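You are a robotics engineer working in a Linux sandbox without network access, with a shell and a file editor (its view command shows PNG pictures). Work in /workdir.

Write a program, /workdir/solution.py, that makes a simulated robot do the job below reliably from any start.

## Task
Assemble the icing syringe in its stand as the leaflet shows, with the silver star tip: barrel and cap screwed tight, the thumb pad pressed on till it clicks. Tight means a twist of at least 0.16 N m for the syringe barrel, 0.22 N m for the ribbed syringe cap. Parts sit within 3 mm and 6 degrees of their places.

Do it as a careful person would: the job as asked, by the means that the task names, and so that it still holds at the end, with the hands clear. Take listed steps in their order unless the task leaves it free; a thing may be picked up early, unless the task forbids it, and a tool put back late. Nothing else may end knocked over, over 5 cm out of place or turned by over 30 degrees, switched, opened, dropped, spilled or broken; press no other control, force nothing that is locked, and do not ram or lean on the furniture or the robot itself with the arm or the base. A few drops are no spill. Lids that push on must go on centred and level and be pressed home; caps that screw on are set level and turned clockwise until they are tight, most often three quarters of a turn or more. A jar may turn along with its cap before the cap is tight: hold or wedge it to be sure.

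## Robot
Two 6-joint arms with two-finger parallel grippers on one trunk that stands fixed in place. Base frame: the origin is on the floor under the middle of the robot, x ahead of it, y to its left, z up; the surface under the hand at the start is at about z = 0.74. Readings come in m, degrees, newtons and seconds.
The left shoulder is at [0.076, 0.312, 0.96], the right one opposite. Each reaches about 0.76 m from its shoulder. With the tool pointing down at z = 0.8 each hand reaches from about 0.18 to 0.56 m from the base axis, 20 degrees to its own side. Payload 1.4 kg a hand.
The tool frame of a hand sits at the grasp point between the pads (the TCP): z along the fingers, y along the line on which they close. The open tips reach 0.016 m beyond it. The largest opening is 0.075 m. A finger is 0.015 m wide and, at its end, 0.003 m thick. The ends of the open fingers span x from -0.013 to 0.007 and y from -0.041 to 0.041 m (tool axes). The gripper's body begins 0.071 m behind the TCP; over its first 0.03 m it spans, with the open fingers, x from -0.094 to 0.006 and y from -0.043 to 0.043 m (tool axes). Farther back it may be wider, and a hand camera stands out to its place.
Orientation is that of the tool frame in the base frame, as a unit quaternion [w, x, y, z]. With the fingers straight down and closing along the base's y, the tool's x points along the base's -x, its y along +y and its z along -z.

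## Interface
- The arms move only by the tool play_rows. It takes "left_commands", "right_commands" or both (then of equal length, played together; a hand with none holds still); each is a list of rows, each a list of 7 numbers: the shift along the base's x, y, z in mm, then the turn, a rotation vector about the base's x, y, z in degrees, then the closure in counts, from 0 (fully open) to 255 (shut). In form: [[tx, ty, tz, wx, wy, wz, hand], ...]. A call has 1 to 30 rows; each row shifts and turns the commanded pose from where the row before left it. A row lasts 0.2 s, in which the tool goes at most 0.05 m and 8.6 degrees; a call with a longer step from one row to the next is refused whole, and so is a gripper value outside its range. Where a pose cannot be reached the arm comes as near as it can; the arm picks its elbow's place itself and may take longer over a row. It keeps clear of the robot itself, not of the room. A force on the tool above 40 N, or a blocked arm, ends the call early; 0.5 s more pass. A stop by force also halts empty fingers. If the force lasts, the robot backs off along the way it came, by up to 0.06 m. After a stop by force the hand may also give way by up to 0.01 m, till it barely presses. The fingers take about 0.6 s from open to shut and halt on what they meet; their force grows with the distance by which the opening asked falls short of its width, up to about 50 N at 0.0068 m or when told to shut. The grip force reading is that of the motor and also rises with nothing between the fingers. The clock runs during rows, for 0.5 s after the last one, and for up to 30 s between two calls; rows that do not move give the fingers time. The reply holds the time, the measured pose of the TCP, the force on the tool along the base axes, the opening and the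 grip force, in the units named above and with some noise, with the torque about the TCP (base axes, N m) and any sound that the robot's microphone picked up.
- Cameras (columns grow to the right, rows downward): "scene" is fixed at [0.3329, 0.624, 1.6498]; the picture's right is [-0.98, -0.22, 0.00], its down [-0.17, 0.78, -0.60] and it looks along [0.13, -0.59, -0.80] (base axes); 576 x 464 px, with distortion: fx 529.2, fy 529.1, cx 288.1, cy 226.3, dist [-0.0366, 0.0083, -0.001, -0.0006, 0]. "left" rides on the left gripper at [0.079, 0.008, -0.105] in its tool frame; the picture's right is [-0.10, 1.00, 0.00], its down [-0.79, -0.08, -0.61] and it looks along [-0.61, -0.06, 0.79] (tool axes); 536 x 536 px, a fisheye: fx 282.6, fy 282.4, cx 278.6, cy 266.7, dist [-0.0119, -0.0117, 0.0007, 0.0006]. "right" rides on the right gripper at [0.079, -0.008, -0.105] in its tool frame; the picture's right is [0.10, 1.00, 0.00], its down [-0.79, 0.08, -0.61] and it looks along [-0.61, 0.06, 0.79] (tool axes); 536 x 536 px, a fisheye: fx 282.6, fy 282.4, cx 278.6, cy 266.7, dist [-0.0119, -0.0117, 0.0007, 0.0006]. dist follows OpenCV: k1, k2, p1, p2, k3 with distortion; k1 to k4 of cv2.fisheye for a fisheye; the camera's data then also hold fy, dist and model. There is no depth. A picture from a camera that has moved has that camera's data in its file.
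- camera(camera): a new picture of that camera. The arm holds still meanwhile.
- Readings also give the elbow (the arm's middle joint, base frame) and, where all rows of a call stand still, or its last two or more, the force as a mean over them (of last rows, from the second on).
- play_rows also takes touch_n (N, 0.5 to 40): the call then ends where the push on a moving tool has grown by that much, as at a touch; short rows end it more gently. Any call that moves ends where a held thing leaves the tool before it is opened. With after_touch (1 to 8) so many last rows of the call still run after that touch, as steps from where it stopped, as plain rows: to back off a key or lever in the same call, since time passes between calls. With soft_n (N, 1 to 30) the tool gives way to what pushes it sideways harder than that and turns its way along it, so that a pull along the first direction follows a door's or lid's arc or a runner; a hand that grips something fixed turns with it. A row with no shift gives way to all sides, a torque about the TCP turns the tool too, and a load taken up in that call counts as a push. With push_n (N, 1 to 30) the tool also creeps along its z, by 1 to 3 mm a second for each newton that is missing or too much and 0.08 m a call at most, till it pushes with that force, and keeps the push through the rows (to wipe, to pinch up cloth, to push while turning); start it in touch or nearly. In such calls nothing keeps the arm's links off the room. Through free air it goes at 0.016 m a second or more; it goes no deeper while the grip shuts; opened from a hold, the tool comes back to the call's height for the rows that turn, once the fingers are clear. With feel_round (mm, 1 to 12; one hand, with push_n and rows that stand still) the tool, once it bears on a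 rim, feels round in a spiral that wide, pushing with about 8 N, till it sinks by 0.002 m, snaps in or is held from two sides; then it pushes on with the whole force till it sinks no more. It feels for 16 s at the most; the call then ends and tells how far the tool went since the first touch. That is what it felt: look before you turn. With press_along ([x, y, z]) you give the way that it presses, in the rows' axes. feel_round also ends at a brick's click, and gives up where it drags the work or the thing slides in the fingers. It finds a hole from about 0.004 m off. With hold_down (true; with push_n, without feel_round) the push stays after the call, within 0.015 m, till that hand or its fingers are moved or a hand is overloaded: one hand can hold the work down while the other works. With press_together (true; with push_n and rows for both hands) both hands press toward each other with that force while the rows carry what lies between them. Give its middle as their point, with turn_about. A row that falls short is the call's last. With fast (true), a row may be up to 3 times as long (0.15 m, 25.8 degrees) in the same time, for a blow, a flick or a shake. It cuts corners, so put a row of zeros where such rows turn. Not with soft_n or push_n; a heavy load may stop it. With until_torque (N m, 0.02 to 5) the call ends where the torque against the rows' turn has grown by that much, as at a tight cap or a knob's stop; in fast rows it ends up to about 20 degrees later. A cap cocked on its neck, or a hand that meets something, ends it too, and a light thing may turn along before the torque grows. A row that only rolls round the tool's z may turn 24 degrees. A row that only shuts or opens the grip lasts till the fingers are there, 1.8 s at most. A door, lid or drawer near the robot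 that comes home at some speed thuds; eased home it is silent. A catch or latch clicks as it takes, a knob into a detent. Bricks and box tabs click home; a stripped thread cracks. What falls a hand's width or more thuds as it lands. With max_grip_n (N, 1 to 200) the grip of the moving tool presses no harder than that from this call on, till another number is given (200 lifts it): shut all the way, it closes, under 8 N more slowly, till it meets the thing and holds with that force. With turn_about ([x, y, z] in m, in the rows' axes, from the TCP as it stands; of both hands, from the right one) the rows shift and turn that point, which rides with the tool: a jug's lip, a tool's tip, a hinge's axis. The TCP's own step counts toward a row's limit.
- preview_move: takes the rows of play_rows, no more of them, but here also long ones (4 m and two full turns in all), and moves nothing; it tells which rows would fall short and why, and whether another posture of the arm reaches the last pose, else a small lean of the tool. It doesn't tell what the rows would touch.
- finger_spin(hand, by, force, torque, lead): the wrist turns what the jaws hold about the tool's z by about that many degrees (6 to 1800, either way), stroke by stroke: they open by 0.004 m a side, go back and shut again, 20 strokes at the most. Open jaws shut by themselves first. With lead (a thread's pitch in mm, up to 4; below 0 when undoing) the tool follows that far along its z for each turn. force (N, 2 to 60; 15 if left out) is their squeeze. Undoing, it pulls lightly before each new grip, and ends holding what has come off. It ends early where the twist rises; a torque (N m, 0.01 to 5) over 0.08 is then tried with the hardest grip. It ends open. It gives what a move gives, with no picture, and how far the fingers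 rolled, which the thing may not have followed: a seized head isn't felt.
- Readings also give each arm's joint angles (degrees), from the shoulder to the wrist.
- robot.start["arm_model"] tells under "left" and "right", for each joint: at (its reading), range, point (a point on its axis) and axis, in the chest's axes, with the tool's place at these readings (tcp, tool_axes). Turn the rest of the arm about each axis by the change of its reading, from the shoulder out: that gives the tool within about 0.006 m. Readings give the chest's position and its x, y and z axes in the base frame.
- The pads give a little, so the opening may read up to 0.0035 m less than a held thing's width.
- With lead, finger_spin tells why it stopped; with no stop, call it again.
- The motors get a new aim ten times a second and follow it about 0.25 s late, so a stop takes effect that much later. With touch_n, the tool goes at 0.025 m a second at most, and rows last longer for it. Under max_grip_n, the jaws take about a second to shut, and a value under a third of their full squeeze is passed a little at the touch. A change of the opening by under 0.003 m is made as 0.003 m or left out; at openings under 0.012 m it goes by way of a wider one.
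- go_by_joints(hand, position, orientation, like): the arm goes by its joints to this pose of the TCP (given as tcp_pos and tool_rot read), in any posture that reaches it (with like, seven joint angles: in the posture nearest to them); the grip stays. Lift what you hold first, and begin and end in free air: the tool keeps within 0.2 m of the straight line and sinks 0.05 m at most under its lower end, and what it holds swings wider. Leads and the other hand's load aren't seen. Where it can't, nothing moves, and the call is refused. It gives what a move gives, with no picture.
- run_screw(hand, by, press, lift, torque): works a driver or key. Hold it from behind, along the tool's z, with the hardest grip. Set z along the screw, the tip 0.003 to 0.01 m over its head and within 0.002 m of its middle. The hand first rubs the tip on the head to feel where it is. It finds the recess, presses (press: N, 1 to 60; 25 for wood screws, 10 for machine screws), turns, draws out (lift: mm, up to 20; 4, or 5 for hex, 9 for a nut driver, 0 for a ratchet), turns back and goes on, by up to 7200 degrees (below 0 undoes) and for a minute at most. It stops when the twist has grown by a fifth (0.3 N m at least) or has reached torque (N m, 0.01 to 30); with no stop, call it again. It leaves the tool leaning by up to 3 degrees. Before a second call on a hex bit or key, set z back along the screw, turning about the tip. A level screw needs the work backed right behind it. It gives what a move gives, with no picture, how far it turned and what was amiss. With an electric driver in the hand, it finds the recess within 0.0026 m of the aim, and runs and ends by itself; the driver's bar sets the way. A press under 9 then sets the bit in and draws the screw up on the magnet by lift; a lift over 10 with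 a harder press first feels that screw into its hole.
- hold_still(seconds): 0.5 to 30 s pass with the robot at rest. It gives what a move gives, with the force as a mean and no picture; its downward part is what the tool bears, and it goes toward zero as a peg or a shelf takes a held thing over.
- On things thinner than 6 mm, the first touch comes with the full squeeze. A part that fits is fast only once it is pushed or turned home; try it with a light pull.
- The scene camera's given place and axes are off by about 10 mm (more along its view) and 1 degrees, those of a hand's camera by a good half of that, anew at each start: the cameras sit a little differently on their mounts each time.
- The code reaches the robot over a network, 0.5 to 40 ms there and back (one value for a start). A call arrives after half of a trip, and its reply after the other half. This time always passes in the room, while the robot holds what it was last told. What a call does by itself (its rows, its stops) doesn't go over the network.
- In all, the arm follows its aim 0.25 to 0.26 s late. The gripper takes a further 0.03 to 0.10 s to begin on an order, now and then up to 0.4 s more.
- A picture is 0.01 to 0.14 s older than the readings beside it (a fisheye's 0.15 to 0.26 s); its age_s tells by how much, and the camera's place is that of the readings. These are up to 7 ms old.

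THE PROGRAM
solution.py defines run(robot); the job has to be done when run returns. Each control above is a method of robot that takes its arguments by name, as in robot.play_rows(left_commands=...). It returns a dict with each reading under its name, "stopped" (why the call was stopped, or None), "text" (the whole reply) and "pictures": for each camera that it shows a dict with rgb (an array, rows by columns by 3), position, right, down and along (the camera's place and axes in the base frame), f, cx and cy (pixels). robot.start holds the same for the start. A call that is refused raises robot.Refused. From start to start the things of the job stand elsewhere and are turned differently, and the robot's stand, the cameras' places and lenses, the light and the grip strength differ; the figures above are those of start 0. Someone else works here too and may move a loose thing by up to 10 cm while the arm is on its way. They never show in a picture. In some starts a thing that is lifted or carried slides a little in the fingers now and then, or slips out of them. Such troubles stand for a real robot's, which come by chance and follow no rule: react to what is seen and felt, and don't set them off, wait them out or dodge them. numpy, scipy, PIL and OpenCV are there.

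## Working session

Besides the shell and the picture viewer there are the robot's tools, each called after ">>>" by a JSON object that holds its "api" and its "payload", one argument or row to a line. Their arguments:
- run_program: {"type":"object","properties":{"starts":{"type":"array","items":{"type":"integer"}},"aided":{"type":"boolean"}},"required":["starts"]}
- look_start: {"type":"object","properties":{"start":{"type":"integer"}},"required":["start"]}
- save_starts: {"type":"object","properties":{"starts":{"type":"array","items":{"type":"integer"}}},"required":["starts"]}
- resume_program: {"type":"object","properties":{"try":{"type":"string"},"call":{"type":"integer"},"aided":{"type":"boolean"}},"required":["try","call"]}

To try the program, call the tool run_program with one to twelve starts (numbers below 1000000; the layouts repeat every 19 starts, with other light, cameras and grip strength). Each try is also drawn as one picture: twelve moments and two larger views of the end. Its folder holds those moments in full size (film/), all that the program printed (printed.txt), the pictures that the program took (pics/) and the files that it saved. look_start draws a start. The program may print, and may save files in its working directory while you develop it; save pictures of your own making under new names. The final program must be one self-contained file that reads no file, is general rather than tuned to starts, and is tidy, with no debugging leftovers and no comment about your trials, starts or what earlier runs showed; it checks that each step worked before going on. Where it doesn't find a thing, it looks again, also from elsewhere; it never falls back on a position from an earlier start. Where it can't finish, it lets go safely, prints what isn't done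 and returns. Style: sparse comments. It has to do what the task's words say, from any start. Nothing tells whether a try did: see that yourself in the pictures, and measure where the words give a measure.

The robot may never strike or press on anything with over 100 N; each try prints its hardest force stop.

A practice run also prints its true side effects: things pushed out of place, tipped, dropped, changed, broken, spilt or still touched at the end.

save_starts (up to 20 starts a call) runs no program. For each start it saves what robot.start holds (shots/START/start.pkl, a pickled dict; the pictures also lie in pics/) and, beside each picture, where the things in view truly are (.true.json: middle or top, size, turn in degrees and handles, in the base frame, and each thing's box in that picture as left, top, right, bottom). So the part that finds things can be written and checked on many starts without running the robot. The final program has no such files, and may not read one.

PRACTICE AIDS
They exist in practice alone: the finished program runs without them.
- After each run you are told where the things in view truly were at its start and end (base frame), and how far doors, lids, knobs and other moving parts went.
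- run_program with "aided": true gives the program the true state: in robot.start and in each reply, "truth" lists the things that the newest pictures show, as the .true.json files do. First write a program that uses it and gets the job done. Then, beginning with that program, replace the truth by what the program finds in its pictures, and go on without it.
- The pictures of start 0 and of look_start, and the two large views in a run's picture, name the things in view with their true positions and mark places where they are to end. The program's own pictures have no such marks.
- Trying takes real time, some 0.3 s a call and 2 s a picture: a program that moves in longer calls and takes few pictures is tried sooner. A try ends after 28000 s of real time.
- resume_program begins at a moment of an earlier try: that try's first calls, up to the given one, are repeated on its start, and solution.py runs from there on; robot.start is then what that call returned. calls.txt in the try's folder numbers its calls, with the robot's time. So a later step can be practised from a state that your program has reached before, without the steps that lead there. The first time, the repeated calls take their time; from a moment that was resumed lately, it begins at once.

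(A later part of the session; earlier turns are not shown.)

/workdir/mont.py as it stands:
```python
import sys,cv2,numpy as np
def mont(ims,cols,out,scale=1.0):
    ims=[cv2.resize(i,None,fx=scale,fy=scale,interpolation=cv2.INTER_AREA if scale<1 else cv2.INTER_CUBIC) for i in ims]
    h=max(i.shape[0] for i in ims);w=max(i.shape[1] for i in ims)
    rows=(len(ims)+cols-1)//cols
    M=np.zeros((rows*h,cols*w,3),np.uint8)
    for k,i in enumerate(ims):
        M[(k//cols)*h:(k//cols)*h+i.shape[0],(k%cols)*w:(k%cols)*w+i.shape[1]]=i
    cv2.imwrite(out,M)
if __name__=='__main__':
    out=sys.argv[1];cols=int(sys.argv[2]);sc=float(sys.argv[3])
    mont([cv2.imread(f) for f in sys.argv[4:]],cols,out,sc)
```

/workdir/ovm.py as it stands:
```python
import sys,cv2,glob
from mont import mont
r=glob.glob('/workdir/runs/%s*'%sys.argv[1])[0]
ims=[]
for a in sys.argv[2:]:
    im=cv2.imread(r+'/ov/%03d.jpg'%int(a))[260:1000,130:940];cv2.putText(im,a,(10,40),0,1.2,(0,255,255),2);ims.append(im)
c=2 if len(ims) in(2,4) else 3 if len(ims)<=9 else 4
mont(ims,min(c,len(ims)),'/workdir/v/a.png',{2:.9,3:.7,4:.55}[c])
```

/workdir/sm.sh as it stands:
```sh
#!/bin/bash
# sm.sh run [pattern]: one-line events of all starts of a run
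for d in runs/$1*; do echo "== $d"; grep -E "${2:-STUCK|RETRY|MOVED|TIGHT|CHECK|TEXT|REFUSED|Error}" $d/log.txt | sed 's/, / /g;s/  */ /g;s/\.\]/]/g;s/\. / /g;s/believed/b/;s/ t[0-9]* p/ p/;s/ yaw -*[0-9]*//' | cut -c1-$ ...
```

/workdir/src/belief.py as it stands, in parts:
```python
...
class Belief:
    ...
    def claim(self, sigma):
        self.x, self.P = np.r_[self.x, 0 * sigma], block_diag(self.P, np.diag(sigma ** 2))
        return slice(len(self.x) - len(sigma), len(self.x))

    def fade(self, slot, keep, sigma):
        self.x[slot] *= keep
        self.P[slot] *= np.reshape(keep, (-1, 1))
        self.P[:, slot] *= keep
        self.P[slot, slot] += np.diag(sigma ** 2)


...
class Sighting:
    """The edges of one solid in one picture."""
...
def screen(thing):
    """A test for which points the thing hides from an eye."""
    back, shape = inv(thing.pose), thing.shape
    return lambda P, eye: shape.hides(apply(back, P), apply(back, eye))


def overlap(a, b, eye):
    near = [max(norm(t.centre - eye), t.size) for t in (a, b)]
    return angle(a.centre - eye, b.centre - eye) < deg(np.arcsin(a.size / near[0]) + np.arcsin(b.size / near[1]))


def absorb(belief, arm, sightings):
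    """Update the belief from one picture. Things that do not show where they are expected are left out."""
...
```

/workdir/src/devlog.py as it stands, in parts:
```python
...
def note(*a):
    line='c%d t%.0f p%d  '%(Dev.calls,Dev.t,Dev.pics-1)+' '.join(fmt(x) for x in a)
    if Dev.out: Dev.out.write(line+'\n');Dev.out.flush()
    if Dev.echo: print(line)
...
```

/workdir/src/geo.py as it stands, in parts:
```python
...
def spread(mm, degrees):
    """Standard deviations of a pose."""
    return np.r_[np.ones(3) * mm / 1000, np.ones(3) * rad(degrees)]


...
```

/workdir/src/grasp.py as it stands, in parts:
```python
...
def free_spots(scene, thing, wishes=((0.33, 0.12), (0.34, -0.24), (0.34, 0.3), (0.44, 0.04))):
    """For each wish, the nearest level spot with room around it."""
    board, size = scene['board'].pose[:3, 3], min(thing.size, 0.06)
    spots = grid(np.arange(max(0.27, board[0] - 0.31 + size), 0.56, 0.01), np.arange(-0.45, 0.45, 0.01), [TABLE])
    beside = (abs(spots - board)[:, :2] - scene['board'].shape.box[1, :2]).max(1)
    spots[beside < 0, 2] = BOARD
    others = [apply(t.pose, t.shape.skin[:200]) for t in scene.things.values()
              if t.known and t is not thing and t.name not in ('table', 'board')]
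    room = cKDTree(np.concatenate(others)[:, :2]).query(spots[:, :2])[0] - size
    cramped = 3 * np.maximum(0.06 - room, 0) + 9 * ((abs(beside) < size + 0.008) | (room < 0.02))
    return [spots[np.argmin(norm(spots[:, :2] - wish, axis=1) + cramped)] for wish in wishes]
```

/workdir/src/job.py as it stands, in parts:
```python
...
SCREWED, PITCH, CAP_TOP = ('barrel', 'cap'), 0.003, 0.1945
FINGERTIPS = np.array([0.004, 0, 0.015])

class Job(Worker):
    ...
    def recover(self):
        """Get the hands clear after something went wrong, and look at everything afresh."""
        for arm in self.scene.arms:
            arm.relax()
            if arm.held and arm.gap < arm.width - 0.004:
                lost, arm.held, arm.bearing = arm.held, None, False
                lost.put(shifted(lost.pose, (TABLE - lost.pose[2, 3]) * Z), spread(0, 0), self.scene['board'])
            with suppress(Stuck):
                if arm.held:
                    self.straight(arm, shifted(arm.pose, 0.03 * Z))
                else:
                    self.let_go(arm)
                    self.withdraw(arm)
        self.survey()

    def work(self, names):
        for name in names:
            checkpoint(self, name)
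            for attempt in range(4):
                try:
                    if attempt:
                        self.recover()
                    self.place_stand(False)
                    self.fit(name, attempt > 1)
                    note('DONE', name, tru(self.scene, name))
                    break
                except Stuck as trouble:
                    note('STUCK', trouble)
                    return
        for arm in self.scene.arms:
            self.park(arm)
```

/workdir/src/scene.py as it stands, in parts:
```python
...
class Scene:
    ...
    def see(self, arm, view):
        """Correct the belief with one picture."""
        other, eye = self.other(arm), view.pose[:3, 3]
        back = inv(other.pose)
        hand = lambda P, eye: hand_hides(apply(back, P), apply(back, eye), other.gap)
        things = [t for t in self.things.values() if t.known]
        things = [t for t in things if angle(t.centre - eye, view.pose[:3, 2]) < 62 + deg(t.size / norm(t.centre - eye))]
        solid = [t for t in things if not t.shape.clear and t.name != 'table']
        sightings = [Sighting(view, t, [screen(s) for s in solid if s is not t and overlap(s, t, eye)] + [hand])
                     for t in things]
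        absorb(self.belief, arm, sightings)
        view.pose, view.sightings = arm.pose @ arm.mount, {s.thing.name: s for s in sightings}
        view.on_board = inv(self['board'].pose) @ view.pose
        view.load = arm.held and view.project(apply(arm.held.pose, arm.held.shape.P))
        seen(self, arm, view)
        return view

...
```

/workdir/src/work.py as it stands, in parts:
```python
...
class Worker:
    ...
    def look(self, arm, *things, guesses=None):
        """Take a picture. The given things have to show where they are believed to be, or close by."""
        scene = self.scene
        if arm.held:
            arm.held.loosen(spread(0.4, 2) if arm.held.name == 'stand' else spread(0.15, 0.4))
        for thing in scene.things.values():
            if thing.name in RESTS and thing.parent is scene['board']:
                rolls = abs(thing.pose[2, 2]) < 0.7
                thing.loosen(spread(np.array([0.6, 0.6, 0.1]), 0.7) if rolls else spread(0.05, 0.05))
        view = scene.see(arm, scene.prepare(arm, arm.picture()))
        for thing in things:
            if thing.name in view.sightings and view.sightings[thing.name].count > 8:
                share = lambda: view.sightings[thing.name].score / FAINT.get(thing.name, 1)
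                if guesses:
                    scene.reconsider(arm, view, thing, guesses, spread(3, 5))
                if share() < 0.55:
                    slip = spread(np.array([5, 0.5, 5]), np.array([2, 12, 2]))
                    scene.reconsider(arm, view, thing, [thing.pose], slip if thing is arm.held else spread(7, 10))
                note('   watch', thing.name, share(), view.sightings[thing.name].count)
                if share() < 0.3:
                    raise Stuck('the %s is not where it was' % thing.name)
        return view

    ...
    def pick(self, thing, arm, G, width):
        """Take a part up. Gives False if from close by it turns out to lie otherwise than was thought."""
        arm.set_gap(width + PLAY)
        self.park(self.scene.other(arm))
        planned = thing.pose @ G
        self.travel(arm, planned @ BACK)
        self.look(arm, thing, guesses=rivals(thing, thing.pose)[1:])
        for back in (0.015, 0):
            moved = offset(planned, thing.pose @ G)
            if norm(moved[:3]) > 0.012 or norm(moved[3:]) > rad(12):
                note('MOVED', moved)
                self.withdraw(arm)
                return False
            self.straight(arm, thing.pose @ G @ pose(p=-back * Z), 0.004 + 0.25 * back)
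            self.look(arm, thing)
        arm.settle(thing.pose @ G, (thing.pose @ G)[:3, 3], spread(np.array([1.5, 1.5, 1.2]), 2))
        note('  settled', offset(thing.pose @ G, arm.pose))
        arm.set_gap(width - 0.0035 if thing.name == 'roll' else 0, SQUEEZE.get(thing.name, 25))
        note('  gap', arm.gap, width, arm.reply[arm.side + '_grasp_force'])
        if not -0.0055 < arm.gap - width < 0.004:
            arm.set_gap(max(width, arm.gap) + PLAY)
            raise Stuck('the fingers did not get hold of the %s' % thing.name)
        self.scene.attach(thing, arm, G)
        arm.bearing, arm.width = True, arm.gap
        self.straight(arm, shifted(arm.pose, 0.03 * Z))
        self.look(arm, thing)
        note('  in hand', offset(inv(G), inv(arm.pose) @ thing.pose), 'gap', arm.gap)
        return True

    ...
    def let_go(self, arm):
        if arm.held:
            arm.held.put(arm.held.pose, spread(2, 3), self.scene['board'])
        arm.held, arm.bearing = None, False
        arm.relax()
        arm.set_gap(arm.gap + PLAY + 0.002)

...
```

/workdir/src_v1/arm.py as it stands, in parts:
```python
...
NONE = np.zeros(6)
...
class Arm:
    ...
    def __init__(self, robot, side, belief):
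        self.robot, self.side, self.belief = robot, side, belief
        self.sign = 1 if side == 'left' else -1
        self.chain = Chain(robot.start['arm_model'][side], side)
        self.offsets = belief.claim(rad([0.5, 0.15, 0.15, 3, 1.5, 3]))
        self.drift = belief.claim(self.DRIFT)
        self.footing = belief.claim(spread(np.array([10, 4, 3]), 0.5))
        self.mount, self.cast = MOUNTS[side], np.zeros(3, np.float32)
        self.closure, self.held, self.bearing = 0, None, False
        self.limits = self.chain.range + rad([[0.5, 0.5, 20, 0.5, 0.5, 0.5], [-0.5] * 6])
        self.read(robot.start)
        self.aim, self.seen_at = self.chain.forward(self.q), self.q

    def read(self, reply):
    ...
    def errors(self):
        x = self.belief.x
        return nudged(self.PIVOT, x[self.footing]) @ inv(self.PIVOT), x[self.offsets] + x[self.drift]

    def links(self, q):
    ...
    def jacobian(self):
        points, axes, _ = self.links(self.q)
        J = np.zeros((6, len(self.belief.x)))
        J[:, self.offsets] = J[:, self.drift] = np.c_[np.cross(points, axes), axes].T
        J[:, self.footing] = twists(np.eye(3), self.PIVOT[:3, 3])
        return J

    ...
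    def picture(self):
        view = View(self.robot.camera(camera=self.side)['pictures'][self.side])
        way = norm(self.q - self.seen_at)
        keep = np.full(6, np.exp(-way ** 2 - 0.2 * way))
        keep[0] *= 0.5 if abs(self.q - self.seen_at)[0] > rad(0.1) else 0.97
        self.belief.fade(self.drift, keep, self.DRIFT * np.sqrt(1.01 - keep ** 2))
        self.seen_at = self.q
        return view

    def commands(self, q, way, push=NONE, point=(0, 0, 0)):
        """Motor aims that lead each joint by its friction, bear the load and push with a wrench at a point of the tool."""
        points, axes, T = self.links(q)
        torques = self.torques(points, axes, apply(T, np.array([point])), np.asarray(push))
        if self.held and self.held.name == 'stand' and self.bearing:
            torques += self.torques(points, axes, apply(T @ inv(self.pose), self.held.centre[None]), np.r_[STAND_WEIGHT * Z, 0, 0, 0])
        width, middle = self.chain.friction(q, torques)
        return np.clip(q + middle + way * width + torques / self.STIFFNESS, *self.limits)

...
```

>>> {"api": "run_program", "payload": {
  "starts": [1,8,9],
  "aided": true
}}

```text
start 1: the program ran to its end; ended at 247 s after 154 calls; force stops 0; side effects: none; picture: runs/038_start1/film.png
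truly, at the start (base frame, m): syringe stand middle [0.507, 0.015, 0.782], turned -179.0 degrees; six-sided syringe nose middle [0.573, 0.199, 0.765], turned 12.0 degrees; collared star tip middle [0.477, 0.221, 0.776], turned 9.0 degrees; chilled buttercream roll middle [0.562, 0.369, 0.781], turned -111.0 degrees; syringe plunger middle [0.515, -0.355, 0.792], turned 176.0 degrees; winged finger grip middle [0.559, -0.204, 0.754], turned -79.0 degrees; syringe barrel middle [0.46, 0.32, 0.772], turned 109.0 degrees; ribbed syringe cap middle [0.522, -0.3, 0.758], turned -90.0 degrees; thumb pad middle [0.59, -0.324, 0.76], turned -45.0 degrees; collared plain tip middle [0.522, 0.237, 0.781], turned -90.0 degrees
truly, at the end (base frame, m): syringe stand middle [0.336, 0.092, 0.772], turned 180.0 degrees; six-sided syringe nose middle [0.336, 0.092, 0.811], turned 0.0 degrees; collared star tip middle [0.477, 0.221, 0.776], turned 9.0 degrees; chilled buttercream roll middle [0.562, 0.369, 0.781], turned -111.0 degrees; syringe plunger middle [0.515, -0.355, 0.792], turned 176.0 degrees; winged finger grip middle [0.559, -0.204, 0.754], turned -79.0 degrees; syringe barrel middle [0.458, 0.322, 0.772], turned 116.0 degrees; ribbed syringe cap middle [0.522, -0.3, 0.758], turned -90.0 degrees; thumb pad middle [0.59, -0.324, 0.76], turned -45.0 degrees; syringe parts board middle [0.522, 0.0, 0.763], turned -90.0 degrees; collared plain tip middle [0.522, 0.237, 0.78], turned -90.0 degrees

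start 8: the program ran to its end; ended at 112 s after 49 calls; force stops 0; side effects: none; picture: runs/038_start8/film.png
truly, at the start (base frame, m): syringe stand middle [0.522, 0.0, 0.782], turned -90.0 degrees; six-sided syringe nose middle [0.577, 0.14, 0.765], turned -59.0 degrees; collared star tip middle [0.47, 0.109, 0.776], turned 100.0 degrees; chilled buttercream roll middle [0.549, 0.349, 0.781], turned 118.0 degrees; syringe plunger middle [0.564, -0.11, 0.792], turned -69.0 degrees; winged finger grip middle [0.473, -0.185, 0.754], turned -12.0 degrees; syringe barrel middle [0.47, 0.297, 0.772], turned -34.0 degrees; ribbed syringe cap middle [0.59, -0.375, 0.758], turned -113.0 degrees; thumb pad middle [0.477, -0.115, 0.76], turned -25.0 degrees; syringe parts board middle [0.522, 0.0, 0.763], turned -90.0 degrees; collared plain tip middle [0.522, 0.237, 0.781], turned -90.0 degrees
truly, at the end (base frame, m): syringe stand middle [0.285, -0.037, 0.772], turned -121.0 degrees; six-sided syringe nose middle [0.577, 0.14, 0.765], turned -59.0 degrees; collared star tip middle [0.47, 0.109, 0.776], turned 100.0 degrees; chilled buttercream roll middle [0.549, 0.349, 0.781], turned 118.0 degrees; syringe plunger middle [0.564, -0.11, 0.792], turned -69.0 degrees; winged finger grip middle [0.473, -0.185, 0.754], turned -12.0 degrees; syringe barrel middle [0.472, 0.296, 0.772], turned -34.0 degrees; ribbed syringe cap middle [0.59, -0.375, 0.758], turned -113.0 degrees; thumb pad middle [0.477, -0.115, 0.76], turned -25.0 degrees; collared plain tip middle [0.522, 0.237, 0.781], turned -90.0 degrees; syringe parts board middle [0.522, 0.0, 0.763], turned -90.0 degrees

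start 9: the program ran to its end; ended at 177 s after 108 calls; force stops 0; side effects: none; picture: runs/038_start9/film.png
truly, at the start (base frame, m): syringe stand middle [0.533, 0.055, 0.782], turned -15.0 degrees; six-sided syringe nose middle [0.386, 0.197, 0.761], turned 3.0 degrees; collared star tip middle [0.421, 0.306, 0.776], turned -140.0 degrees; chilled buttercream roll middle [0.552, 0.464, 0.771], turned 88.0 degrees; syringe plunger middle [0.472, -0.065, 0.792], turned -90.0 degrees; winged finger grip middle [0.415, -0.206, 0.754], turned -63.0 degrees; syringe barrel middle [0.553, 0.392, 0.77], turned -1.0 degrees; ribbed syringe cap middle [0.551, -0.293, 0.756], turned -79.0 degrees; thumb pad middle [0.411, -0.099, 0.76], turned -68.0 degrees; collared plain tip middle [0.472, 0.287, 0.781], turned -90.0 degrees
truly, at the end (base frame, m): syringe stand middle [0.32, 0.105, 0.772], turned 0.0 degrees; six-sided syringe nose middle [0.32, 0.105, 0.811], turned 119.0 degrees; collared star tip middle [0.421, 0.306, 0.776], turned -140.0 degrees; chilled buttercream roll middle [0.552, 0.464, 0.771], turned 88.0 degrees; syringe plunger middle [0.472, -0.065, 0.792], turned -90.0 degrees; winged finger grip middle [0.415, -0.206, 0.754], turned -63.0 degrees; syringe barrel middle [0.553, 0.392, 0.77], turned -1.0 degrees; ribbed syringe cap middle [0.551, -0.293, 0.756], turned -79.0 degrees; thumb pad middle [0.411, -0.099, 0.76], turned -68.0 degrees; syringe parts board middle [0.472, 0.05, 0.763], turned -90.0 degrees; collared plain tip middle [0.472, 0.287, 0.781], turned -90.0 degrees
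```

```bash
cd /workdir && ./sm.sh 038; grep -vE " see | follow | settle |found|^c[0-9]+ t[0-9]+ p[0-9]+  (sta|nos|tip|bar|rol|plu|gri|cap|pad|   riv)" runs/038_start1/log.txt | sed 's/, / /g;s/  */ /g;s/\.\]/]/g;s/\. / /g;s/believed/b/;s/ t[0-9]* p/ p/;s/ yaw -*[0-9]*//' | cut -c1-150 | head -90
```

```text
== runs/038_start1
c85 p26 CHECK nose (np.float64(0.73) 248) [-0.2 0.3 -0.2 | 0.4 0.1 0.1] nose true [ 0 0 71] tilt 0 b [-0.3 0.3 70.2]
c154 p47 STUCK the stand does not stay where it is put
c154 t247 p47  STUCK the stand does not stay where it is put
== runs/038_start8
c49 p20 STUCK the left arm cannot go straight on
c49 t112 p20  STUCK the left arm cannot go straight on
== runs/038_start9
c77 p26 CHECK nose (np.float64(0.78) 213) [0.0 0.2 -0.3 | 0.1 -0.1 -0.5] nose true [ 0 0 71] tilt 0 b [-0.1 0.2 70.2]
c107 p36 TEXT play_rows stopped in row 8 (left hand): the held thing left the tool; the commanded pose is now the measured one stopped in ro
c108 p36 STUCK the left arm cannot go straight on
c108 t177 p36  STUCK the left arm cannot go straight on
c22 p11 === checkpoint nose
c22 p11 pick stand left 0.7474 beta 24 [-0.0035 0.002 0.0631]
c25 p12 guess stand 0.6264 0.5426 657.2 [-0.5 -0.0 -0.0 | 0.0 -0.0 -2.5]
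c25 p12 guess stand 0.6264 0.5346 664.2 [-0.5 -0.0 -0.1 | 0.0 -0.0 0.8]
c25 p12 watch stand 0.8352 678.3
c27 p13 watch stand 0.8245 659
c29 p14 watch stand 0.8015 641
c29 p14 settled [0.9 -0.3 -0.0 | 0.0 -0.3 -0.0]
c30 p14 gap 0.0638 0.0642 51
c32 p15 watch stand 0.7828 594
c32 p15 in hand [0.9 0.0 -0.5 | -0.0 0.1 -0.1] gap 0.0638
c32 p15 place True 0.2757
c34 p16 watch stand 0.7769 594
c36 p17 watch stand 0.7878 596
c37 p17 down [-0.8 4.8 -0.1 | 0.6 0.2 0.3]
c41 p18 watch stand 0.7919 675.1
c41 p18 left [-0.4 3.8 -1.0 | 0.1 -0.0 1.0]
c41 p18 pick nose left 2.355 beta 0 [0 0 0.0389]
c45 p19 guess nose 0.815 0.4332 270.1 [-0.8 1.0 -5.1 | -9.1 -2.3 -0.4]
c45 p19 guess nose 0.815 0.7745 282.3 [-0.2 -0.1 -0.5 | 0.5 -0.5 -19.0]
c45 p19 guess nose 0.815 0.5292 257.7 [1.0 0.5 -1.4 | 0.3 -3.0 10.7]
c45 p19 watch nose 0.815 281.3
c47 p20 watch nose 0.7995 301.8
c49 p21 watch nose 0.7787 296
c57 p21 settled [-0.0 0.4 0.8 | -0.1 0.4 -0.4]
c58 p21 gap 0.0315 0.0334 24.9
c60 p22 watch nose 0.7562 222
c60 p22 in hand [0.3 0.0 1.6 | 0.0 0.2 -0.3] gap 0.0315
c60 p22 place True 0.3624
c62 p23 watch nose 0.726 221
c62 p23 watch stand 0.8192 397.7
c64 p24 watch nose 0.7061 222
c64 p24 watch stand 0.8347 401.5
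c77 p24 above [0.7 0.4 3.4 | -0.4 -0.4 0.0] nose true [ 0 0 83] tilt 1 b [0.5 0.5 81.8]
c78 p24 landed [-0.5 1.5 -4.9 | 0.2 0.2 -0.0] nose true [ 0 0 75] tilt 0 b [-0.5 1.5 73.6]
c79 p24 lowered 0.0565 [-1.7 -0.6 -1.3 | -0.0 0.0 -0.2] 0.7 nose true [ 0 0 71] tilt 0 b [-1.8 -0.6 69.6]
c85 p26 guess nose 0.7339 0.7178 254.1 [0.2 0.7 -0.7 | 1.0 -0.1 0.2]
c85 p26 guess nose 0.7339 0.6357 258.4 [0.1 0.8 -8.1 | 1.5 -0.3 0.2]
c85 p26 CHECK nose (np.float64(0.73) 248) [-0.2 0.3 -0.2 | 0.4 0.1 0.1] nose true [ 0 0 71] tilt 0 b [-0.3 0.3 70.2]
c85 p26 DONE nose nose true [ 0 0 71] tilt 0 b [-0.3 0.3 70.2]
c85 p26 === checkpoint tip
c85 p26 pick stand right 0.7047 beta 0 [0 0 0.064]
c91 p27 guess stand 0.6558 0.6262 415.4 [-0.6 0.0 0.3 | -0.0 -0.0 -0.9]
c91 p27 guess stand 0.6558 0.6133 423.3 [-0.6 0.0 0.3 | -0.1 -0.0 0.0]
c91 p27 watch stand 0.8745 412
c93 p28 watch stand 0.8259 380
c95 p29 watch stand 0.7751 363
c95 p29 settled [0.2 0.1 0.7 | -0.2 0.1 0.1]
c96 p29 gap 0.0638 0.0642 50.5
c98 p30 watch stand 0.7821 336
c98 p30 in hand [-0.1 0.1 0.6 | -0.0 -0.2 0.0] gap 0.0638
c98 p30 place True 0.1775
c100 p31 watch stand 0.879 336
c102 p32 watch stand 0.8935 335
c103 p32 down [-0.1 -1.6 -0.2 | -0.1 -0.0 -0.2]
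c107 p33 watch stand 0.9424 412.9
c107 p33 left [0.9 -2.0 -0.7 | -0.2 -0.3 -1.0]
c107 p33 pick stand right 0.7059 beta 0 [0 0 0.064]
c110 p34 guess stand 0.7034 0.671 413.4 [0.0 0.1 -0.4 | -0.1 0.1 -0.3]
c110 p34 guess stand 0.7034 0.657 423.4 [0.0 0.1 -0.4 | -0.1 0.1 1.3]
c110 p34 watch stand 0.9378 414.5
c112 p35 watch stand 0.8843 381
c114 p36 watch stand 0.8924 361
c114 p36 settled [-0.4 0.0 -0.1 | 0.0 -0.0 -0.3]
c115 p36 gap 0.0638 0.0642 50.6
c117 p37 watch stand 0.9272 330
c117 p37 in hand [-0.3 0.1 -0.1 | -0.1 0.0 -0.5] gap 0.0638
c117 p37 place True 0.1847
c119 p38 watch stand 0.8114 332
c121 p39 watch stand 0.7809 332
c122 p39 down [-0.5 0.5 -0.1 | 0.0 -0.0 -0.1]
c126 p40 watch stand 0.916 415.2
c126 p40 left [0.6 -0.6 -0.6 | -0.1 -0.2 -0.7]
c126 p40 pick stand left 0.7339 beta 12 [-0.0005 0.0003 0.0569]
c132 p41 guess stand 0.6487 0.6038 437.7 [-0.1 -0.2 -0.0 | 0.2 0.3 -0.6]
c132 p41 guess stand 0.6487 0.5992 436.6 [-0.1 -0.2 -0.0 | 0.2 0.3 2.8]
c132 p41 watch stand 0.8649 436.7
c134 p42 watch stand 0.7921 431
c136 p43 watch stand 0.7751 401
c142 p43 settled [-0.5 1.3 -1.1 | 0.2 -0.0 -0.2]
c143 p43 gap 0.0636 0.0642 51.1
c145 p44 watch stand 0.7733 370
c145 p44 in hand [-2.0 -0.1 -0.6 | 0.0 -0.1 -0.4] gap 0.0636
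c145 p44 place True 0.189
c147 p45 watch stand 0.8247 372
c149 p46 watch stand 0.7945 371
c150 p46 down [-0.0 1.4 -0.9 | 0.1 0.0 -0.3]
c154 p47 watch stand 0.8933 432.4
c154 p47 left [0.5 0.8 -1.1 | -0.2 -0.4 -0.6]
c154 p47 STUCK the stand does not stay where it is put
```

```bash
cd /workdir && cat > lg.sh <<'EOF'
#!/bin/bash
# lg.sh run_start from_call to_call [pattern to drop] : short log
awk -v a=${2:-0} -v b=${3:-99999} '{n=substr($1,2)+0} n>=a&&n<=b' runs/$1*/log.txt | grep -v -E "${4:- see | follow | settle | guess }" | sed 's/, / /g;s/  */ /g;s/\.\]/]/g;s/\. / /g;s/believed/b/;s/ t[0-9]* p/ p/;s/ yaw -*[0-9]*//' | cut -c1-${W:-150}
EOF
./lg.sh 038_start8 41 49 XXX; echo; W=400 ./lg.sh 038_start9 100 110 XXX; grep found runs/038*/log.txt | cut -c16- | sed 's/log.txt:c22 t[0-9]* p11 *found//;s/\[0.*\] err/ /' | cut -c1-60 | paste - - -
```

```text
c42 p17 follow l 6 miss [0.17 0.03 -0.18 0.28 -0.02 -0.28] way [1 -1 1 1 0 -1] F [0.4 -1.2 0.4]
c43 p18 see l tab0.22/49 boa0.32/197 lea0.16/174 sta0.59/648 tip0.41/7 plu0.21/79 gri0.06/45 cap0.08/53 pad0.16/21
c43 p18 watch stand 0.7857 648.9
c43 p18 left [-9.6 5.1 -1.2 | -0.2 0.8 -1.7]
c43 p18 pick nose left 1.488 beta 0 [0 0 0.0383]
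c46 p18 follow l 29 miss [0.05 0.79 -1.09 0.9 0.11 -0.15] way [1 1 -1 1 1 -1] F [6.9 -2.0 0.5]
c47 p19 see l tab0.82/25 boa0.05/115 blo0.12/161 lea0.62/135 nos0.14/265 bar0.72/282 rol0.06/15
c47 p19 guess nose 0.1408 0.3878 259.3 [2.6 -1.0 -4.6 | -1.9 -9.9 1.3]
c47 p19 guess nose 0.1408 0.5111 264.7 [4.3 -3.6 -2.5 | -0.7 1.0 -12.5]
c47 p19 guess nose 0.1408 0.242 242.5 [0.0 0.0 0.0 | 0.0 0.0 -0.0]
c47 p19 guess nose 0.5111 0.7393 265 [-0.0 -0.6 -0.8 | -0.3 -0.1 -5.9]
c47 p19 watch nose 0.7393 265
c48 p19 follow l 5 miss [0.09 0.01 -0.15 -0.33 0.18 0.26] way [0 1 -1 -1 -1 1] F [4.5 -2.7 -0.1]
c49 p20 see l tab0.80/23 boa0.06/88 blo0.18/163 lea0.12/129 nos0.16/287 tip0.02/6 bar0.53/188
c49 p20 guess nose 0.1553 0.7368 281.2 [5.4 -1.7 2.6 | 0.5 -0.3 -0.6]
c49 p20 watch nose 0.7368 281.2
c49 p20 STUCK the left arm cannot go straight on

c100 p33 follow l 8 miss [0.01 0.01 -0.07 0.11 0.14 -0.03] way [-1 -1 1 -1 1 -1] F [0.2 -0.2 0.7]
c101 p34 see l tab0.93/60 boa0.68/164 blo0.90/173 lea0.85/4 sta0.70/436 nos0.75/217 tip0.76/42 plu0.72/86
c101 p34 guess stand 0.7 0.6471 437.1 [0.2 -0.4 -0.2 | -0.0 -0.0 -1.9]
c101 p34 guess stand 0.7 0.6392 435 [0.2 -0.4 -0.2 | -0.0 -0.0 1.9]
c101 p34 watch stand 0.9334 436.2
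c102 p34 follow l 4 miss [-0.06 0.23 -0.04 0.04 -0.28 0.04] way [-1 1 1 -1 -1 -1] F [-0.8 0.1 -0.3]
c103 p35 see l tab0.94/43 boa0.57/110 blo0.94/145 sta0.66/431 nos0.71/215 tip0.65/4 plu0.70/74
c103 p35 watch stand 0.8845 431
c104 p35 follow l 4 miss [-0.08 0.18 -0.06 0.19 0.28 0.09] way [1 1 1 -1 1 0] F [0.4 -1.2 0.5]
c105 p36 see l tab0.97/34 boa0.54/86 blo0.94/139 sta0.64/410 nos0.69/214 plu0.61/58
c105 p36 watch stand 0.8467 410
c105 p36 settle [0.6 -0.8 0.8 | -0.4 -0.1 -0.1]
c105 p36 settled [-0.6 0.8 -0.8 | 0.4 0.1 0.1]
c106 p36 gap 0.0638 0.0642 49.8
c107 p36 TEXT play_rows stopped in row 8 (left hand): the held thing left the tool; the commanded pose is now the measured one stopped in row 8 (left hand): the held thing left the tool; the commanded pose is now the measured one
c108 p36 follow l 4 miss [0.09 -6.82 -4.57 -1.77 -0.08 0.14] way [1 -1 -1 1 0 0] F [0.6 -0.5 -1.8]
c108 p36 STUCK the left arm cannot go straight on
/ leaflet 1.036 [ 0.6504 -0.2608  0.7421] 	/ stand 1.004   [-4, -1, 0] tilt 0 true 0	/ grip 1.49 [ 0.5541 -0.2054  0.7518] err [-5, -1, 2] tilt 0
/ nose 1.03   [-5, -1, -1] tilt 1 true 0	/ pad 1.286 [ 0.5844 -0.3249  0.751 ] err [-5, -1, 1] tilt 1	/ roll 1.366   [-4, 0, 0] tilt 1 true 0
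/ cap 1.498 [ 0.5167 -0.3011  0.7513] err [-5, -1, 2] tilt 2	/ barrel 0.8716   [-5, -1, 0] tilt 90 true 90	/ plunger 1.276 [ 0.5103 -0.356   0.7514] err [-5, -1, 1] ti
/ tip 0.9093   [-4, -1, 0] tilt 1 true 0	/ leaflet 1.035 [ 0.6805 -0.2923  0.7422] 	/ stand 1.03   [-8, 5, 0] tilt 0 true 0
/ grip 1.506 [ 0.4652 -0.1805  0.7516] err [-8, 5, 2] tilt 0	/ nose 1.11   [-8, 5, -1] tilt 0 true 0	/ pad 1.585 [ 0.4689 -0.1108  0.7507] err [-8, 4, 1] tilt 1 
/ roll 1.328   [-9, 6, 0] tilt 1 true 0	/ cap 1.375 [ 0.582  -0.37    0.7512] err [-8, 5, 2] tilt 2 	/ barrel 0.8929   [-8, 6, 0] tilt 90 true 90
/ plunger 1.184 [ 0.5564 -0.1055  0.7519] err [-8, 4, 2] til	/ tip 1.133   [-8, 5, 1] tilt 0 true 0	/ leaflet 1.076 [ 0.6259 -0.2583  0.7412] 
/ stand 1.087   [2, -4, 0] tilt 0 true 0	/ grip 1.478 [ 0.4166 -0.2095  0.751 ] err [2, -4, 1] tilt 1	/ nose 1.292   [2, -3, -2] tilt 17 true 18
/ pad 1.558 [ 0.4127 -0.1025  0.7499] err [2, -4, 0] tilt 1 	/ roll 1.065   [3, -3, 0] tilt 1 true 0	/ cap 1.364 [ 0.5486 -0.2966  0.749 ] err [0, -4, 1] tilt 20
/ barrel 0.8965   [2, -3, 0] tilt 82 true 82	/ plunger 1.279 [ 0.4739 -0.069   0.7509] err [2, -4, 1] til	/ tip 1.11   [2, -3, 0] tilt 1 true 0
```

```bash
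cd /workdir && ./lg.sh 038_start8 22 42 " settle | guess |found|   riv|^c22.* (sta|nos|tip|bar|rol|plu|gri|cap|pad)[a-z]* [0-9]"; python ovm.py 038_start8 16 17 18 19
```

```text
c22 p11 see r tab0.91/81 boa0.64/231
c22 p11 === checkpoint nose
c22 p11 pick stand left 0.7544 beta 24 [-0.002 0.0035 0.0631]
c24 p11 follow l 23 miss [-0.36 -0.14 0.55 -0.57 0.01 0.26] way [-1 1 -1 -1 1 1] F [0.2 -0.8 -0.3]
c25 p12 see l tab0.80/60 boa0.79/247 blo0.89/77 lea0.51/140 sta0.64/657 nos0.74/197 tip0.82/170 plu0.57/88 gri0.88/133 cap0.75/67 pad0.90/82
c25 p12 watch stand 0.8529 657.8
c26 p12 follow l 4 miss [-0.01 -0.07 0.42 -0.29 -0.05 0.21] way [1 1 -1 -1 -1 -1] F [-2.6 2.2 -0.3]
c27 p13 see l tab0.68/65 boa0.80/229 blo0.85/34 lea0.60/96 sta0.62/658 nos0.77/215 tip0.76/174 plu0.50/44 gri0.85/143 cap0.73/68 pad0.90/91
c27 p13 watch stand 0.8255 658.2
c28 p13 follow l 4 miss [-0.09 0.16 -0.41 -0.03 0.08 -0.2] way [-1 1 -1 -1 0 -1] F [2.3 -0.1 1.0]
c29 p14 see l tab0.92/48 boa0.80/217 blo0.89/12 lea0.60/78 sta0.58/652 nos0.77/207 tip0.71/122 plu0.58/27 gri0.86/145 cap0.75/70 pad0.90/96
c29 p14 watch stand 0.7712 652
c31 p14 settled [-0.6 0.5 -0.1 | -0.0 0.4 0.7]
c32 p14 gap 0.064 0.0642 54
c33 p14 follow l 4 miss [0.05 0.61 1.71 -0.09 0.21 -0.21] way [0 -1 -1 1 0 0] F [-2.4 1.7 -15.9]
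c34 p15 see l tab0.34/61 boa0.13/235 blo0.28/57 lea0.05/87 sta0.59/596 nos0.24/211 tip0.26/171 plu0.10/34 gri0.16/141 cap0.17/68 pad0.16/89
c34 p15 watch stand 0.7826 597
c34 p15 in hand [-0.9 0.2 0.2 | -0.5 -0.6 -0.3] gap 0.064
c34 p15 place True 0.2744
c35 p15 follow l 19 miss [-0.16 0.61 0.38 0.07 0.15 0.19] way [-1 -1 1 -1 -1 -1] F [0.0 -0.4 -15.2]
c36 p16 see l tab0.46/76 boa0.57/190 lea0.69/145 sta0.55/597 plu0.52/118 gri0.90/13 cap0.76/28 pad0.64/63
c36 p16 watch stand 0.7361 598
c37 p16 follow l 3 miss [-0.11 0.6 -0.39 1.97 0.29 0.14] way [1 1 1 -1 1 -1] F [-0.3 -1.2 -11.8]
c38 p17 see l tab0.58/49 boa0.59/170 lea0.59/154 sta0.57/595 plu0.54/103 gri0.81/16 cap0.69/14 pad0.82/26
c38 p17 watch stand 0.7541 596
c39 p17 follow l 3 miss [-0.12 -0.61 -0.29 2.76 0.12 0.13] way [1 1 -1 -1 -1 -1] F [-2.1 2.6 -8.8]
c39 p17 down [-5.7 8.3 -0.1 | 1.6 0.9 0.1]
c42 p17 follow l 6 miss [0.17 0.03 -0.18 0.28 -0.02 -0.28] way [1 -1 1 1 0 -1] F [0.4 -1.2 0.4]
```

View /workdir/v/a.png

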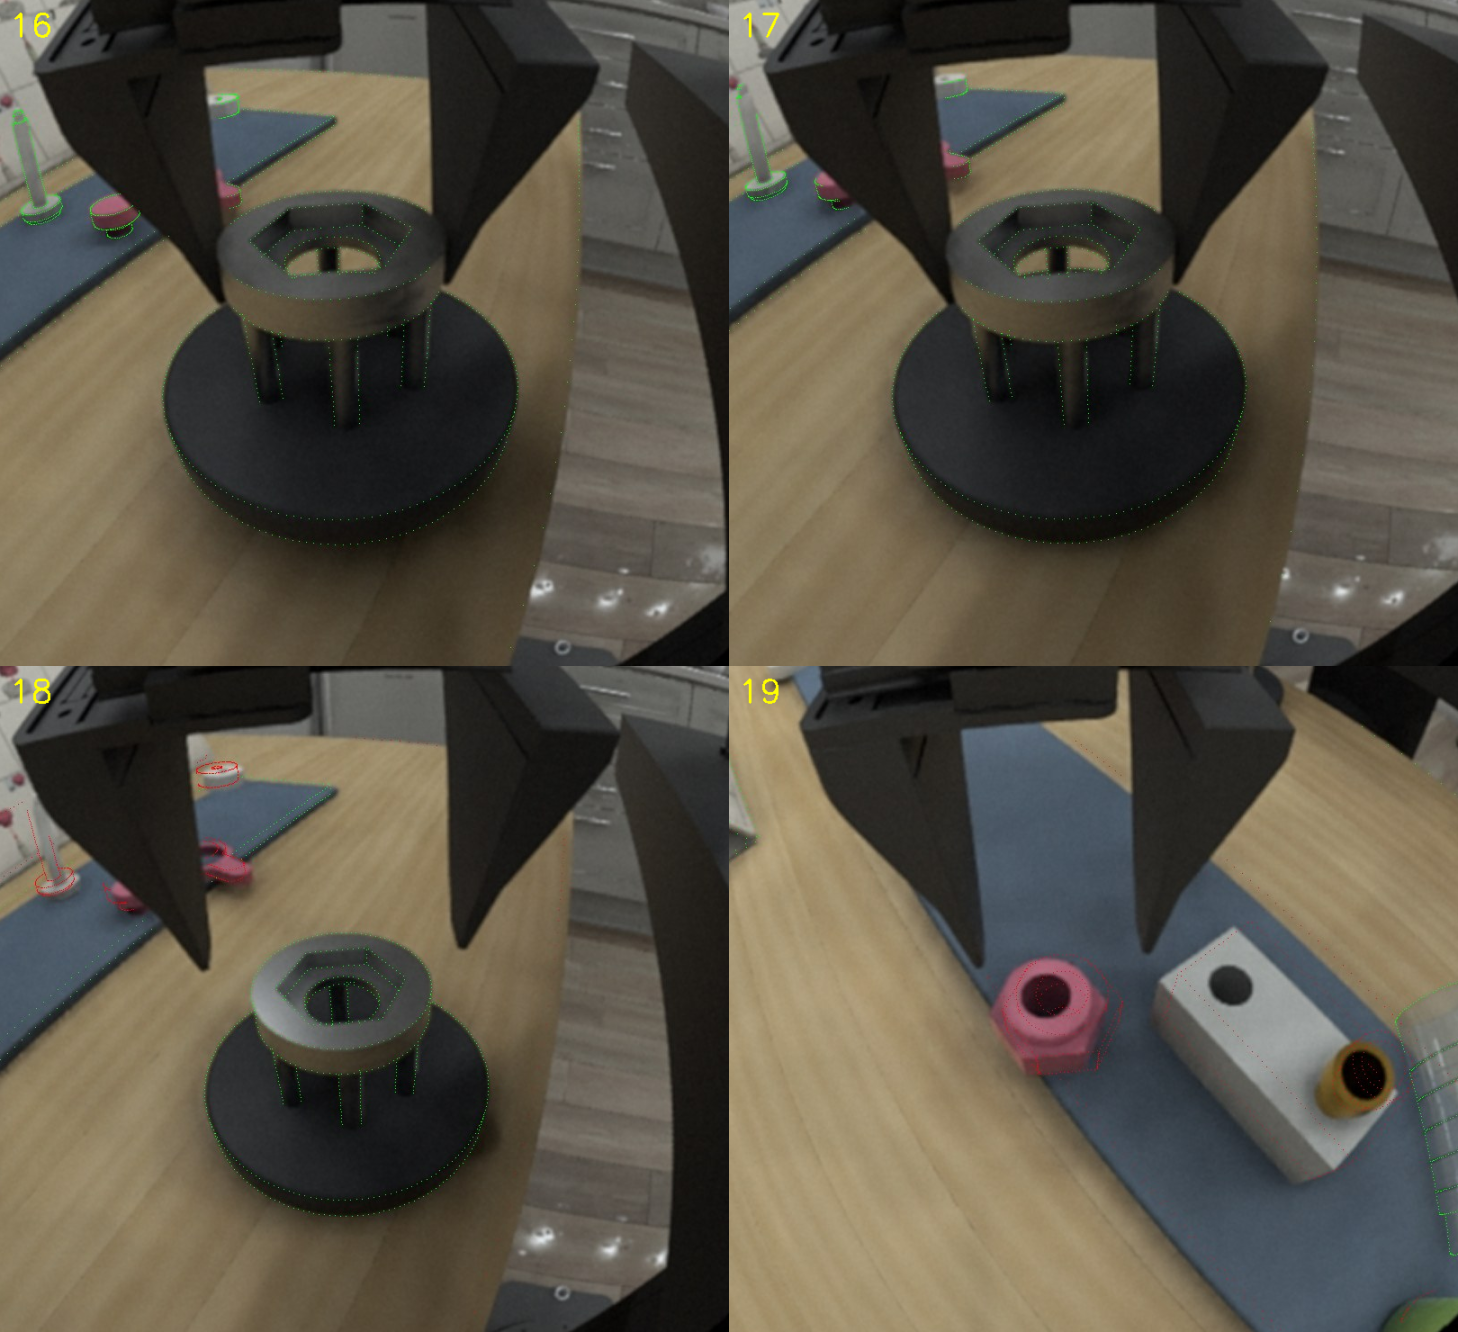

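```bash
cd /workdir && python - <<'EOF'
s=open('src/arm.py').read()
s=s.replace("""        self.footing = belief""","""        self.sag = belief.claim(NONE)
        self.footing = belief""")
s=s.replace("x[self.offsets] + x[self.drift]\n","x[self.offsets] + x[self.drift] + x[self.sag]\n")
s=s.replace("J[:, self.offsets] = J[:, self.drift] =","J[:, self.offsets] = J[:, self.drift] = J[:, self.sag] =")
s=s.replace("""        self.seen_at = self.q
        return view
""","""        self.belief.fade(self.sag, 0, self.DRIFT * 3 * self.heavy)
        self.seen_at = self.q
        return view

    @property
    def heavy(self):
        return bool(self.held) and self.held.name == 'stand'
""")
s=s.replace("if self.held and self.held.name == 'stand' and self.bearing:","if self.heavy:")
s=s.replace("self.closure, self.held, self.bearing = 0, None, False","self.closure, self.held, self.width = 0, None, 0.0")
open('src/arm.py','w').write(s)

s=open('src/scene.py').read()
a=s.index("        sightings = [Sighting(view, t, [screen(s)");b=s.index("        view.pose, view.sightings =")
s=s[:a]+'''        screens = [[screen(s) for s in solid if s is not t and overlap(s, t, eye)] + [hand] for t in things]
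        belief, x, P, best = self.belief, self.belief.x, self.belief.P, (-1,)
        for doubt in (0, 1.5, 4):
            belief.x, belief.P = x.copy(), P.copy()
            belief.fade(arm.offsets, 1, doubt * (arm.DRIFT + rad(0.1)))
            sightings = [Sighting(view, *pair) for pair in zip(things, screens)]
            absorb(belief, arm, sightings)
            weights = np.array([min(s.count, 80) * (s.thing is not arm.held) for s in sightings])
            fit = (weights @ [min(s.score, 0.6) for s in sightings] + 10) / (weights.sum() + 20)
            note('      fit', doubt, fit)
            best = max(best, (fit - 0.03 * (doubt > 0), sightings, belief.x, belief.P), key=lambda b: b[0])
            if fit > 0.42:
                break
        _, sightings, belief.x, belief.P = best
'''+s[b:]
open('src/scene.py','w').write(s)

s=open('src/work.py').read()
s=s.replace("arm.bearing, arm.width = True, arm.gap","arm.width = arm.gap")
s=s.replace("        arm.held, arm.bearing = None, False\n","        arm.held = None\n        self.scene.belief.fade(arm.sag, 0, NONE)\n")
s=s.replace("spread(0.4, 2) if arm.held.name == 'stand' else","spread(0.4, 2) if arm.heavy else")
open('src/work.py','w').write(s)

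s=open('src/grasp.py').read()
s=s.replace("if t.known and t is not thing and t.name not in ('table', 'board')]","if t.known and thing not in (t, t.parent) and t.name not in ('table', 'board')]")
open('src/grasp.py','w').write(s)

s=open('src/job.py').read()
s=s.replace("lost, arm.held, arm.bearing = arm.held, None, False","lost, arm.held = arm.held, None")
s=s.replace("""                    note('STUCK', trouble)
                    return
""","""                    note('STUCK', trouble)
                    if STOP: return
            else:
                return
""")
s=s.replace("FINGERTIPS =","STOP = False\nFINGERTIPS =")
open('src/job.py','w').write(s)
EOF
sed -i 's/ see | follow | settle | guess }/ see | follow | settle | guess | fit }/' lg.sh; grep -n bearing src/*.py
```

```text
(no output)
```

>>> {"api": "run_program", "payload": {
  "starts": [1,8,9],
  "aided": true
}}

```text
start 1: the program ran to its end; ended at 878 s after 526 calls; force stops 0; side effects: none; picture: runs/039_start1/film.png
truly, at the start (base frame, m): syringe stand middle [0.507, 0.015, 0.782], turned -179.0 degrees; six-sided syringe nose middle [0.573, 0.199, 0.765], turned 12.0 degrees; collared star tip middle [0.477, 0.221, 0.776], turned 9.0 degrees; chilled buttercream roll middle [0.562, 0.369, 0.781], turned -111.0 degrees; syringe plunger middle [0.515, -0.355, 0.792], turned 176.0 degrees; winged finger grip middle [0.559, -0.204, 0.754], turned -79.0 degrees; syringe barrel middle [0.46, 0.32, 0.772], turned 109.0 degrees; ribbed syringe cap middle [0.522, -0.3, 0.758], turned -90.0 degrees; thumb pad middle [0.59, -0.324, 0.76], turned -45.0 degrees; collared plain tip middle [0.522, 0.237, 0.781], turned -90.0 degrees
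truly, at the end (base frame, m): syringe stand middle [0.284, -0.036, 0.772], turned 136.0 degrees; six-sided syringe nose middle [0.284, -0.036, 0.811], turned -46.0 degrees; collared star tip middle [0.283, -0.036, 0.808], turned -51.0 degrees; chilled buttercream roll middle [0.284, -0.035, 0.866], turned 177.0 degrees; syringe plunger middle [0.283, -0.036, 0.939], turned -155.0 degrees; winged finger grip middle [0.283, -0.036, 0.913], turned 1.0 degrees; syringe barrel middle [0.284, -0.036, 0.872], turned 52.0 degrees; ribbed syringe cap middle [0.284, -0.036, 0.926], turned 145.0 degrees; thumb pad middle [0.283, -0.036, 0.983], turned 60.0 degrees; collared plain tip middle [0.522, 0.237, 0.78], turned -90.0 degrees

start 8: the program ran to its end; ended at 1045 s after 612 calls; force stops 1, the hardest at 40 N; side effects: syringe barrel on the floor; picture: runs/039_start8/film.png
truly, at the start (base frame, m): syringe stand middle [0.522, 0.0, 0.782], turned -90.0 degrees; six-sided syringe nose middle [0.577, 0.14, 0.765], turned -59.0 degrees; collared star tip middle [0.47, 0.109, 0.776], turned 100.0 degrees; chilled buttercream roll middle [0.549, 0.349, 0.781], turned 118.0 degrees; syringe plunger middle [0.564, -0.11, 0.792], turned -69.0 degrees; winged finger grip middle [0.473, -0.185, 0.754], turned -12.0 degrees; syringe barrel middle [0.47, 0.297, 0.772], turned -34.0 degrees; ribbed syringe cap middle [0.59, -0.375, 0.758], turned -113.0 degrees; thumb pad middle [0.477, -0.115, 0.76], turned -25.0 degrees; syringe parts board middle [0.522, 0.0, 0.763], turned -90.0 degrees; collared plain tip middle [0.522, 0.237, 0.781], turned -90.0 degrees
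truly, at the end (base frame, m): syringe stand middle [0.286, -0.037, 0.772], turned -120.0 degrees; six-sided syringe nose middle [0.286, -0.038, 0.811], turned -60.0 degrees; collared star tip middle [0.286, -0.038, 0.808], turned 51.0 degrees; chilled buttercream roll middle [0.549, 0.349, 0.781], turned 118.0 degrees; syringe plunger middle [0.564, -0.11, 0.792], turned -69.0 degrees; winged finger grip middle [0.473, -0.185, 0.754], turned -12.0 degrees; ribbed syringe cap middle [0.59, -0.375, 0.758], turned -113.0 degrees; thumb pad middle [0.477, -0.115, 0.76], turned -25.0 degrees; syringe parts board middle [0.522, 0.0, 0.763], turned -90.0 degrees; collared plain tip middle [0.522, 0.237, 0.78], turned -90.0 degrees

start 9: the program ran to its end; ended at 1164 s after 713 calls; force stops 0; side effects: syringe cream is still touched; picture: runs/039_start9/film.png
truly, at the start (base frame, m): syringe stand middle [0.533, 0.055, 0.782], turned -15.0 degrees; six-sided syringe nose middle [0.386, 0.197, 0.761], turned 3.0 degrees; collared star tip middle [0.421, 0.306, 0.776], turned -140.0 degrees; chilled buttercream roll middle [0.552, 0.464, 0.771], turned 88.0 degrees; syringe plunger middle [0.472, -0.065, 0.792], turned -90.0 degrees; winged finger grip middle [0.415, -0.206, 0.754], turned -63.0 degrees; syringe barrel middle [0.553, 0.392, 0.77], turned -1.0 degrees; ribbed syringe cap middle [0.551, -0.293, 0.756], turned -79.0 degrees; thumb pad middle [0.411, -0.099, 0.76], turned -68.0 degrees; collared plain tip middle [0.472, 0.287, 0.781], turned -90.0 degrees
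truly, at the end (base frame, m): syringe stand middle [0.275, -0.034, 0.772], turned -61.0 degrees; six-sided syringe nose middle [0.275, -0.034, 0.811], turned 58.0 degrees; collared star tip middle [0.275, -0.034, 0.808], turned 169.0 degrees; chilled buttercream roll middle [0.551, 0.464, 0.771], turned 88.0 degrees; syringe plunger middle [0.472, -0.065, 0.792], turned -90.0 degrees; winged finger grip middle [0.415, -0.206, 0.754], turned -63.0 degrees; syringe barrel middle [0.275, -0.034, 0.872], turned -179.0 degrees; ribbed syringe cap middle [0.551, -0.293, 0.756], turned -79.0 degrees; thumb pad middle [0.411, -0.099, 0.76], turned -68.0 degrees; collared plain tip middle [0.472, 0.287, 0.78], turned -90.0 degrees; syringe parts board middle [0.472, 0.05, 0.763], turned -90.0 degrees
```

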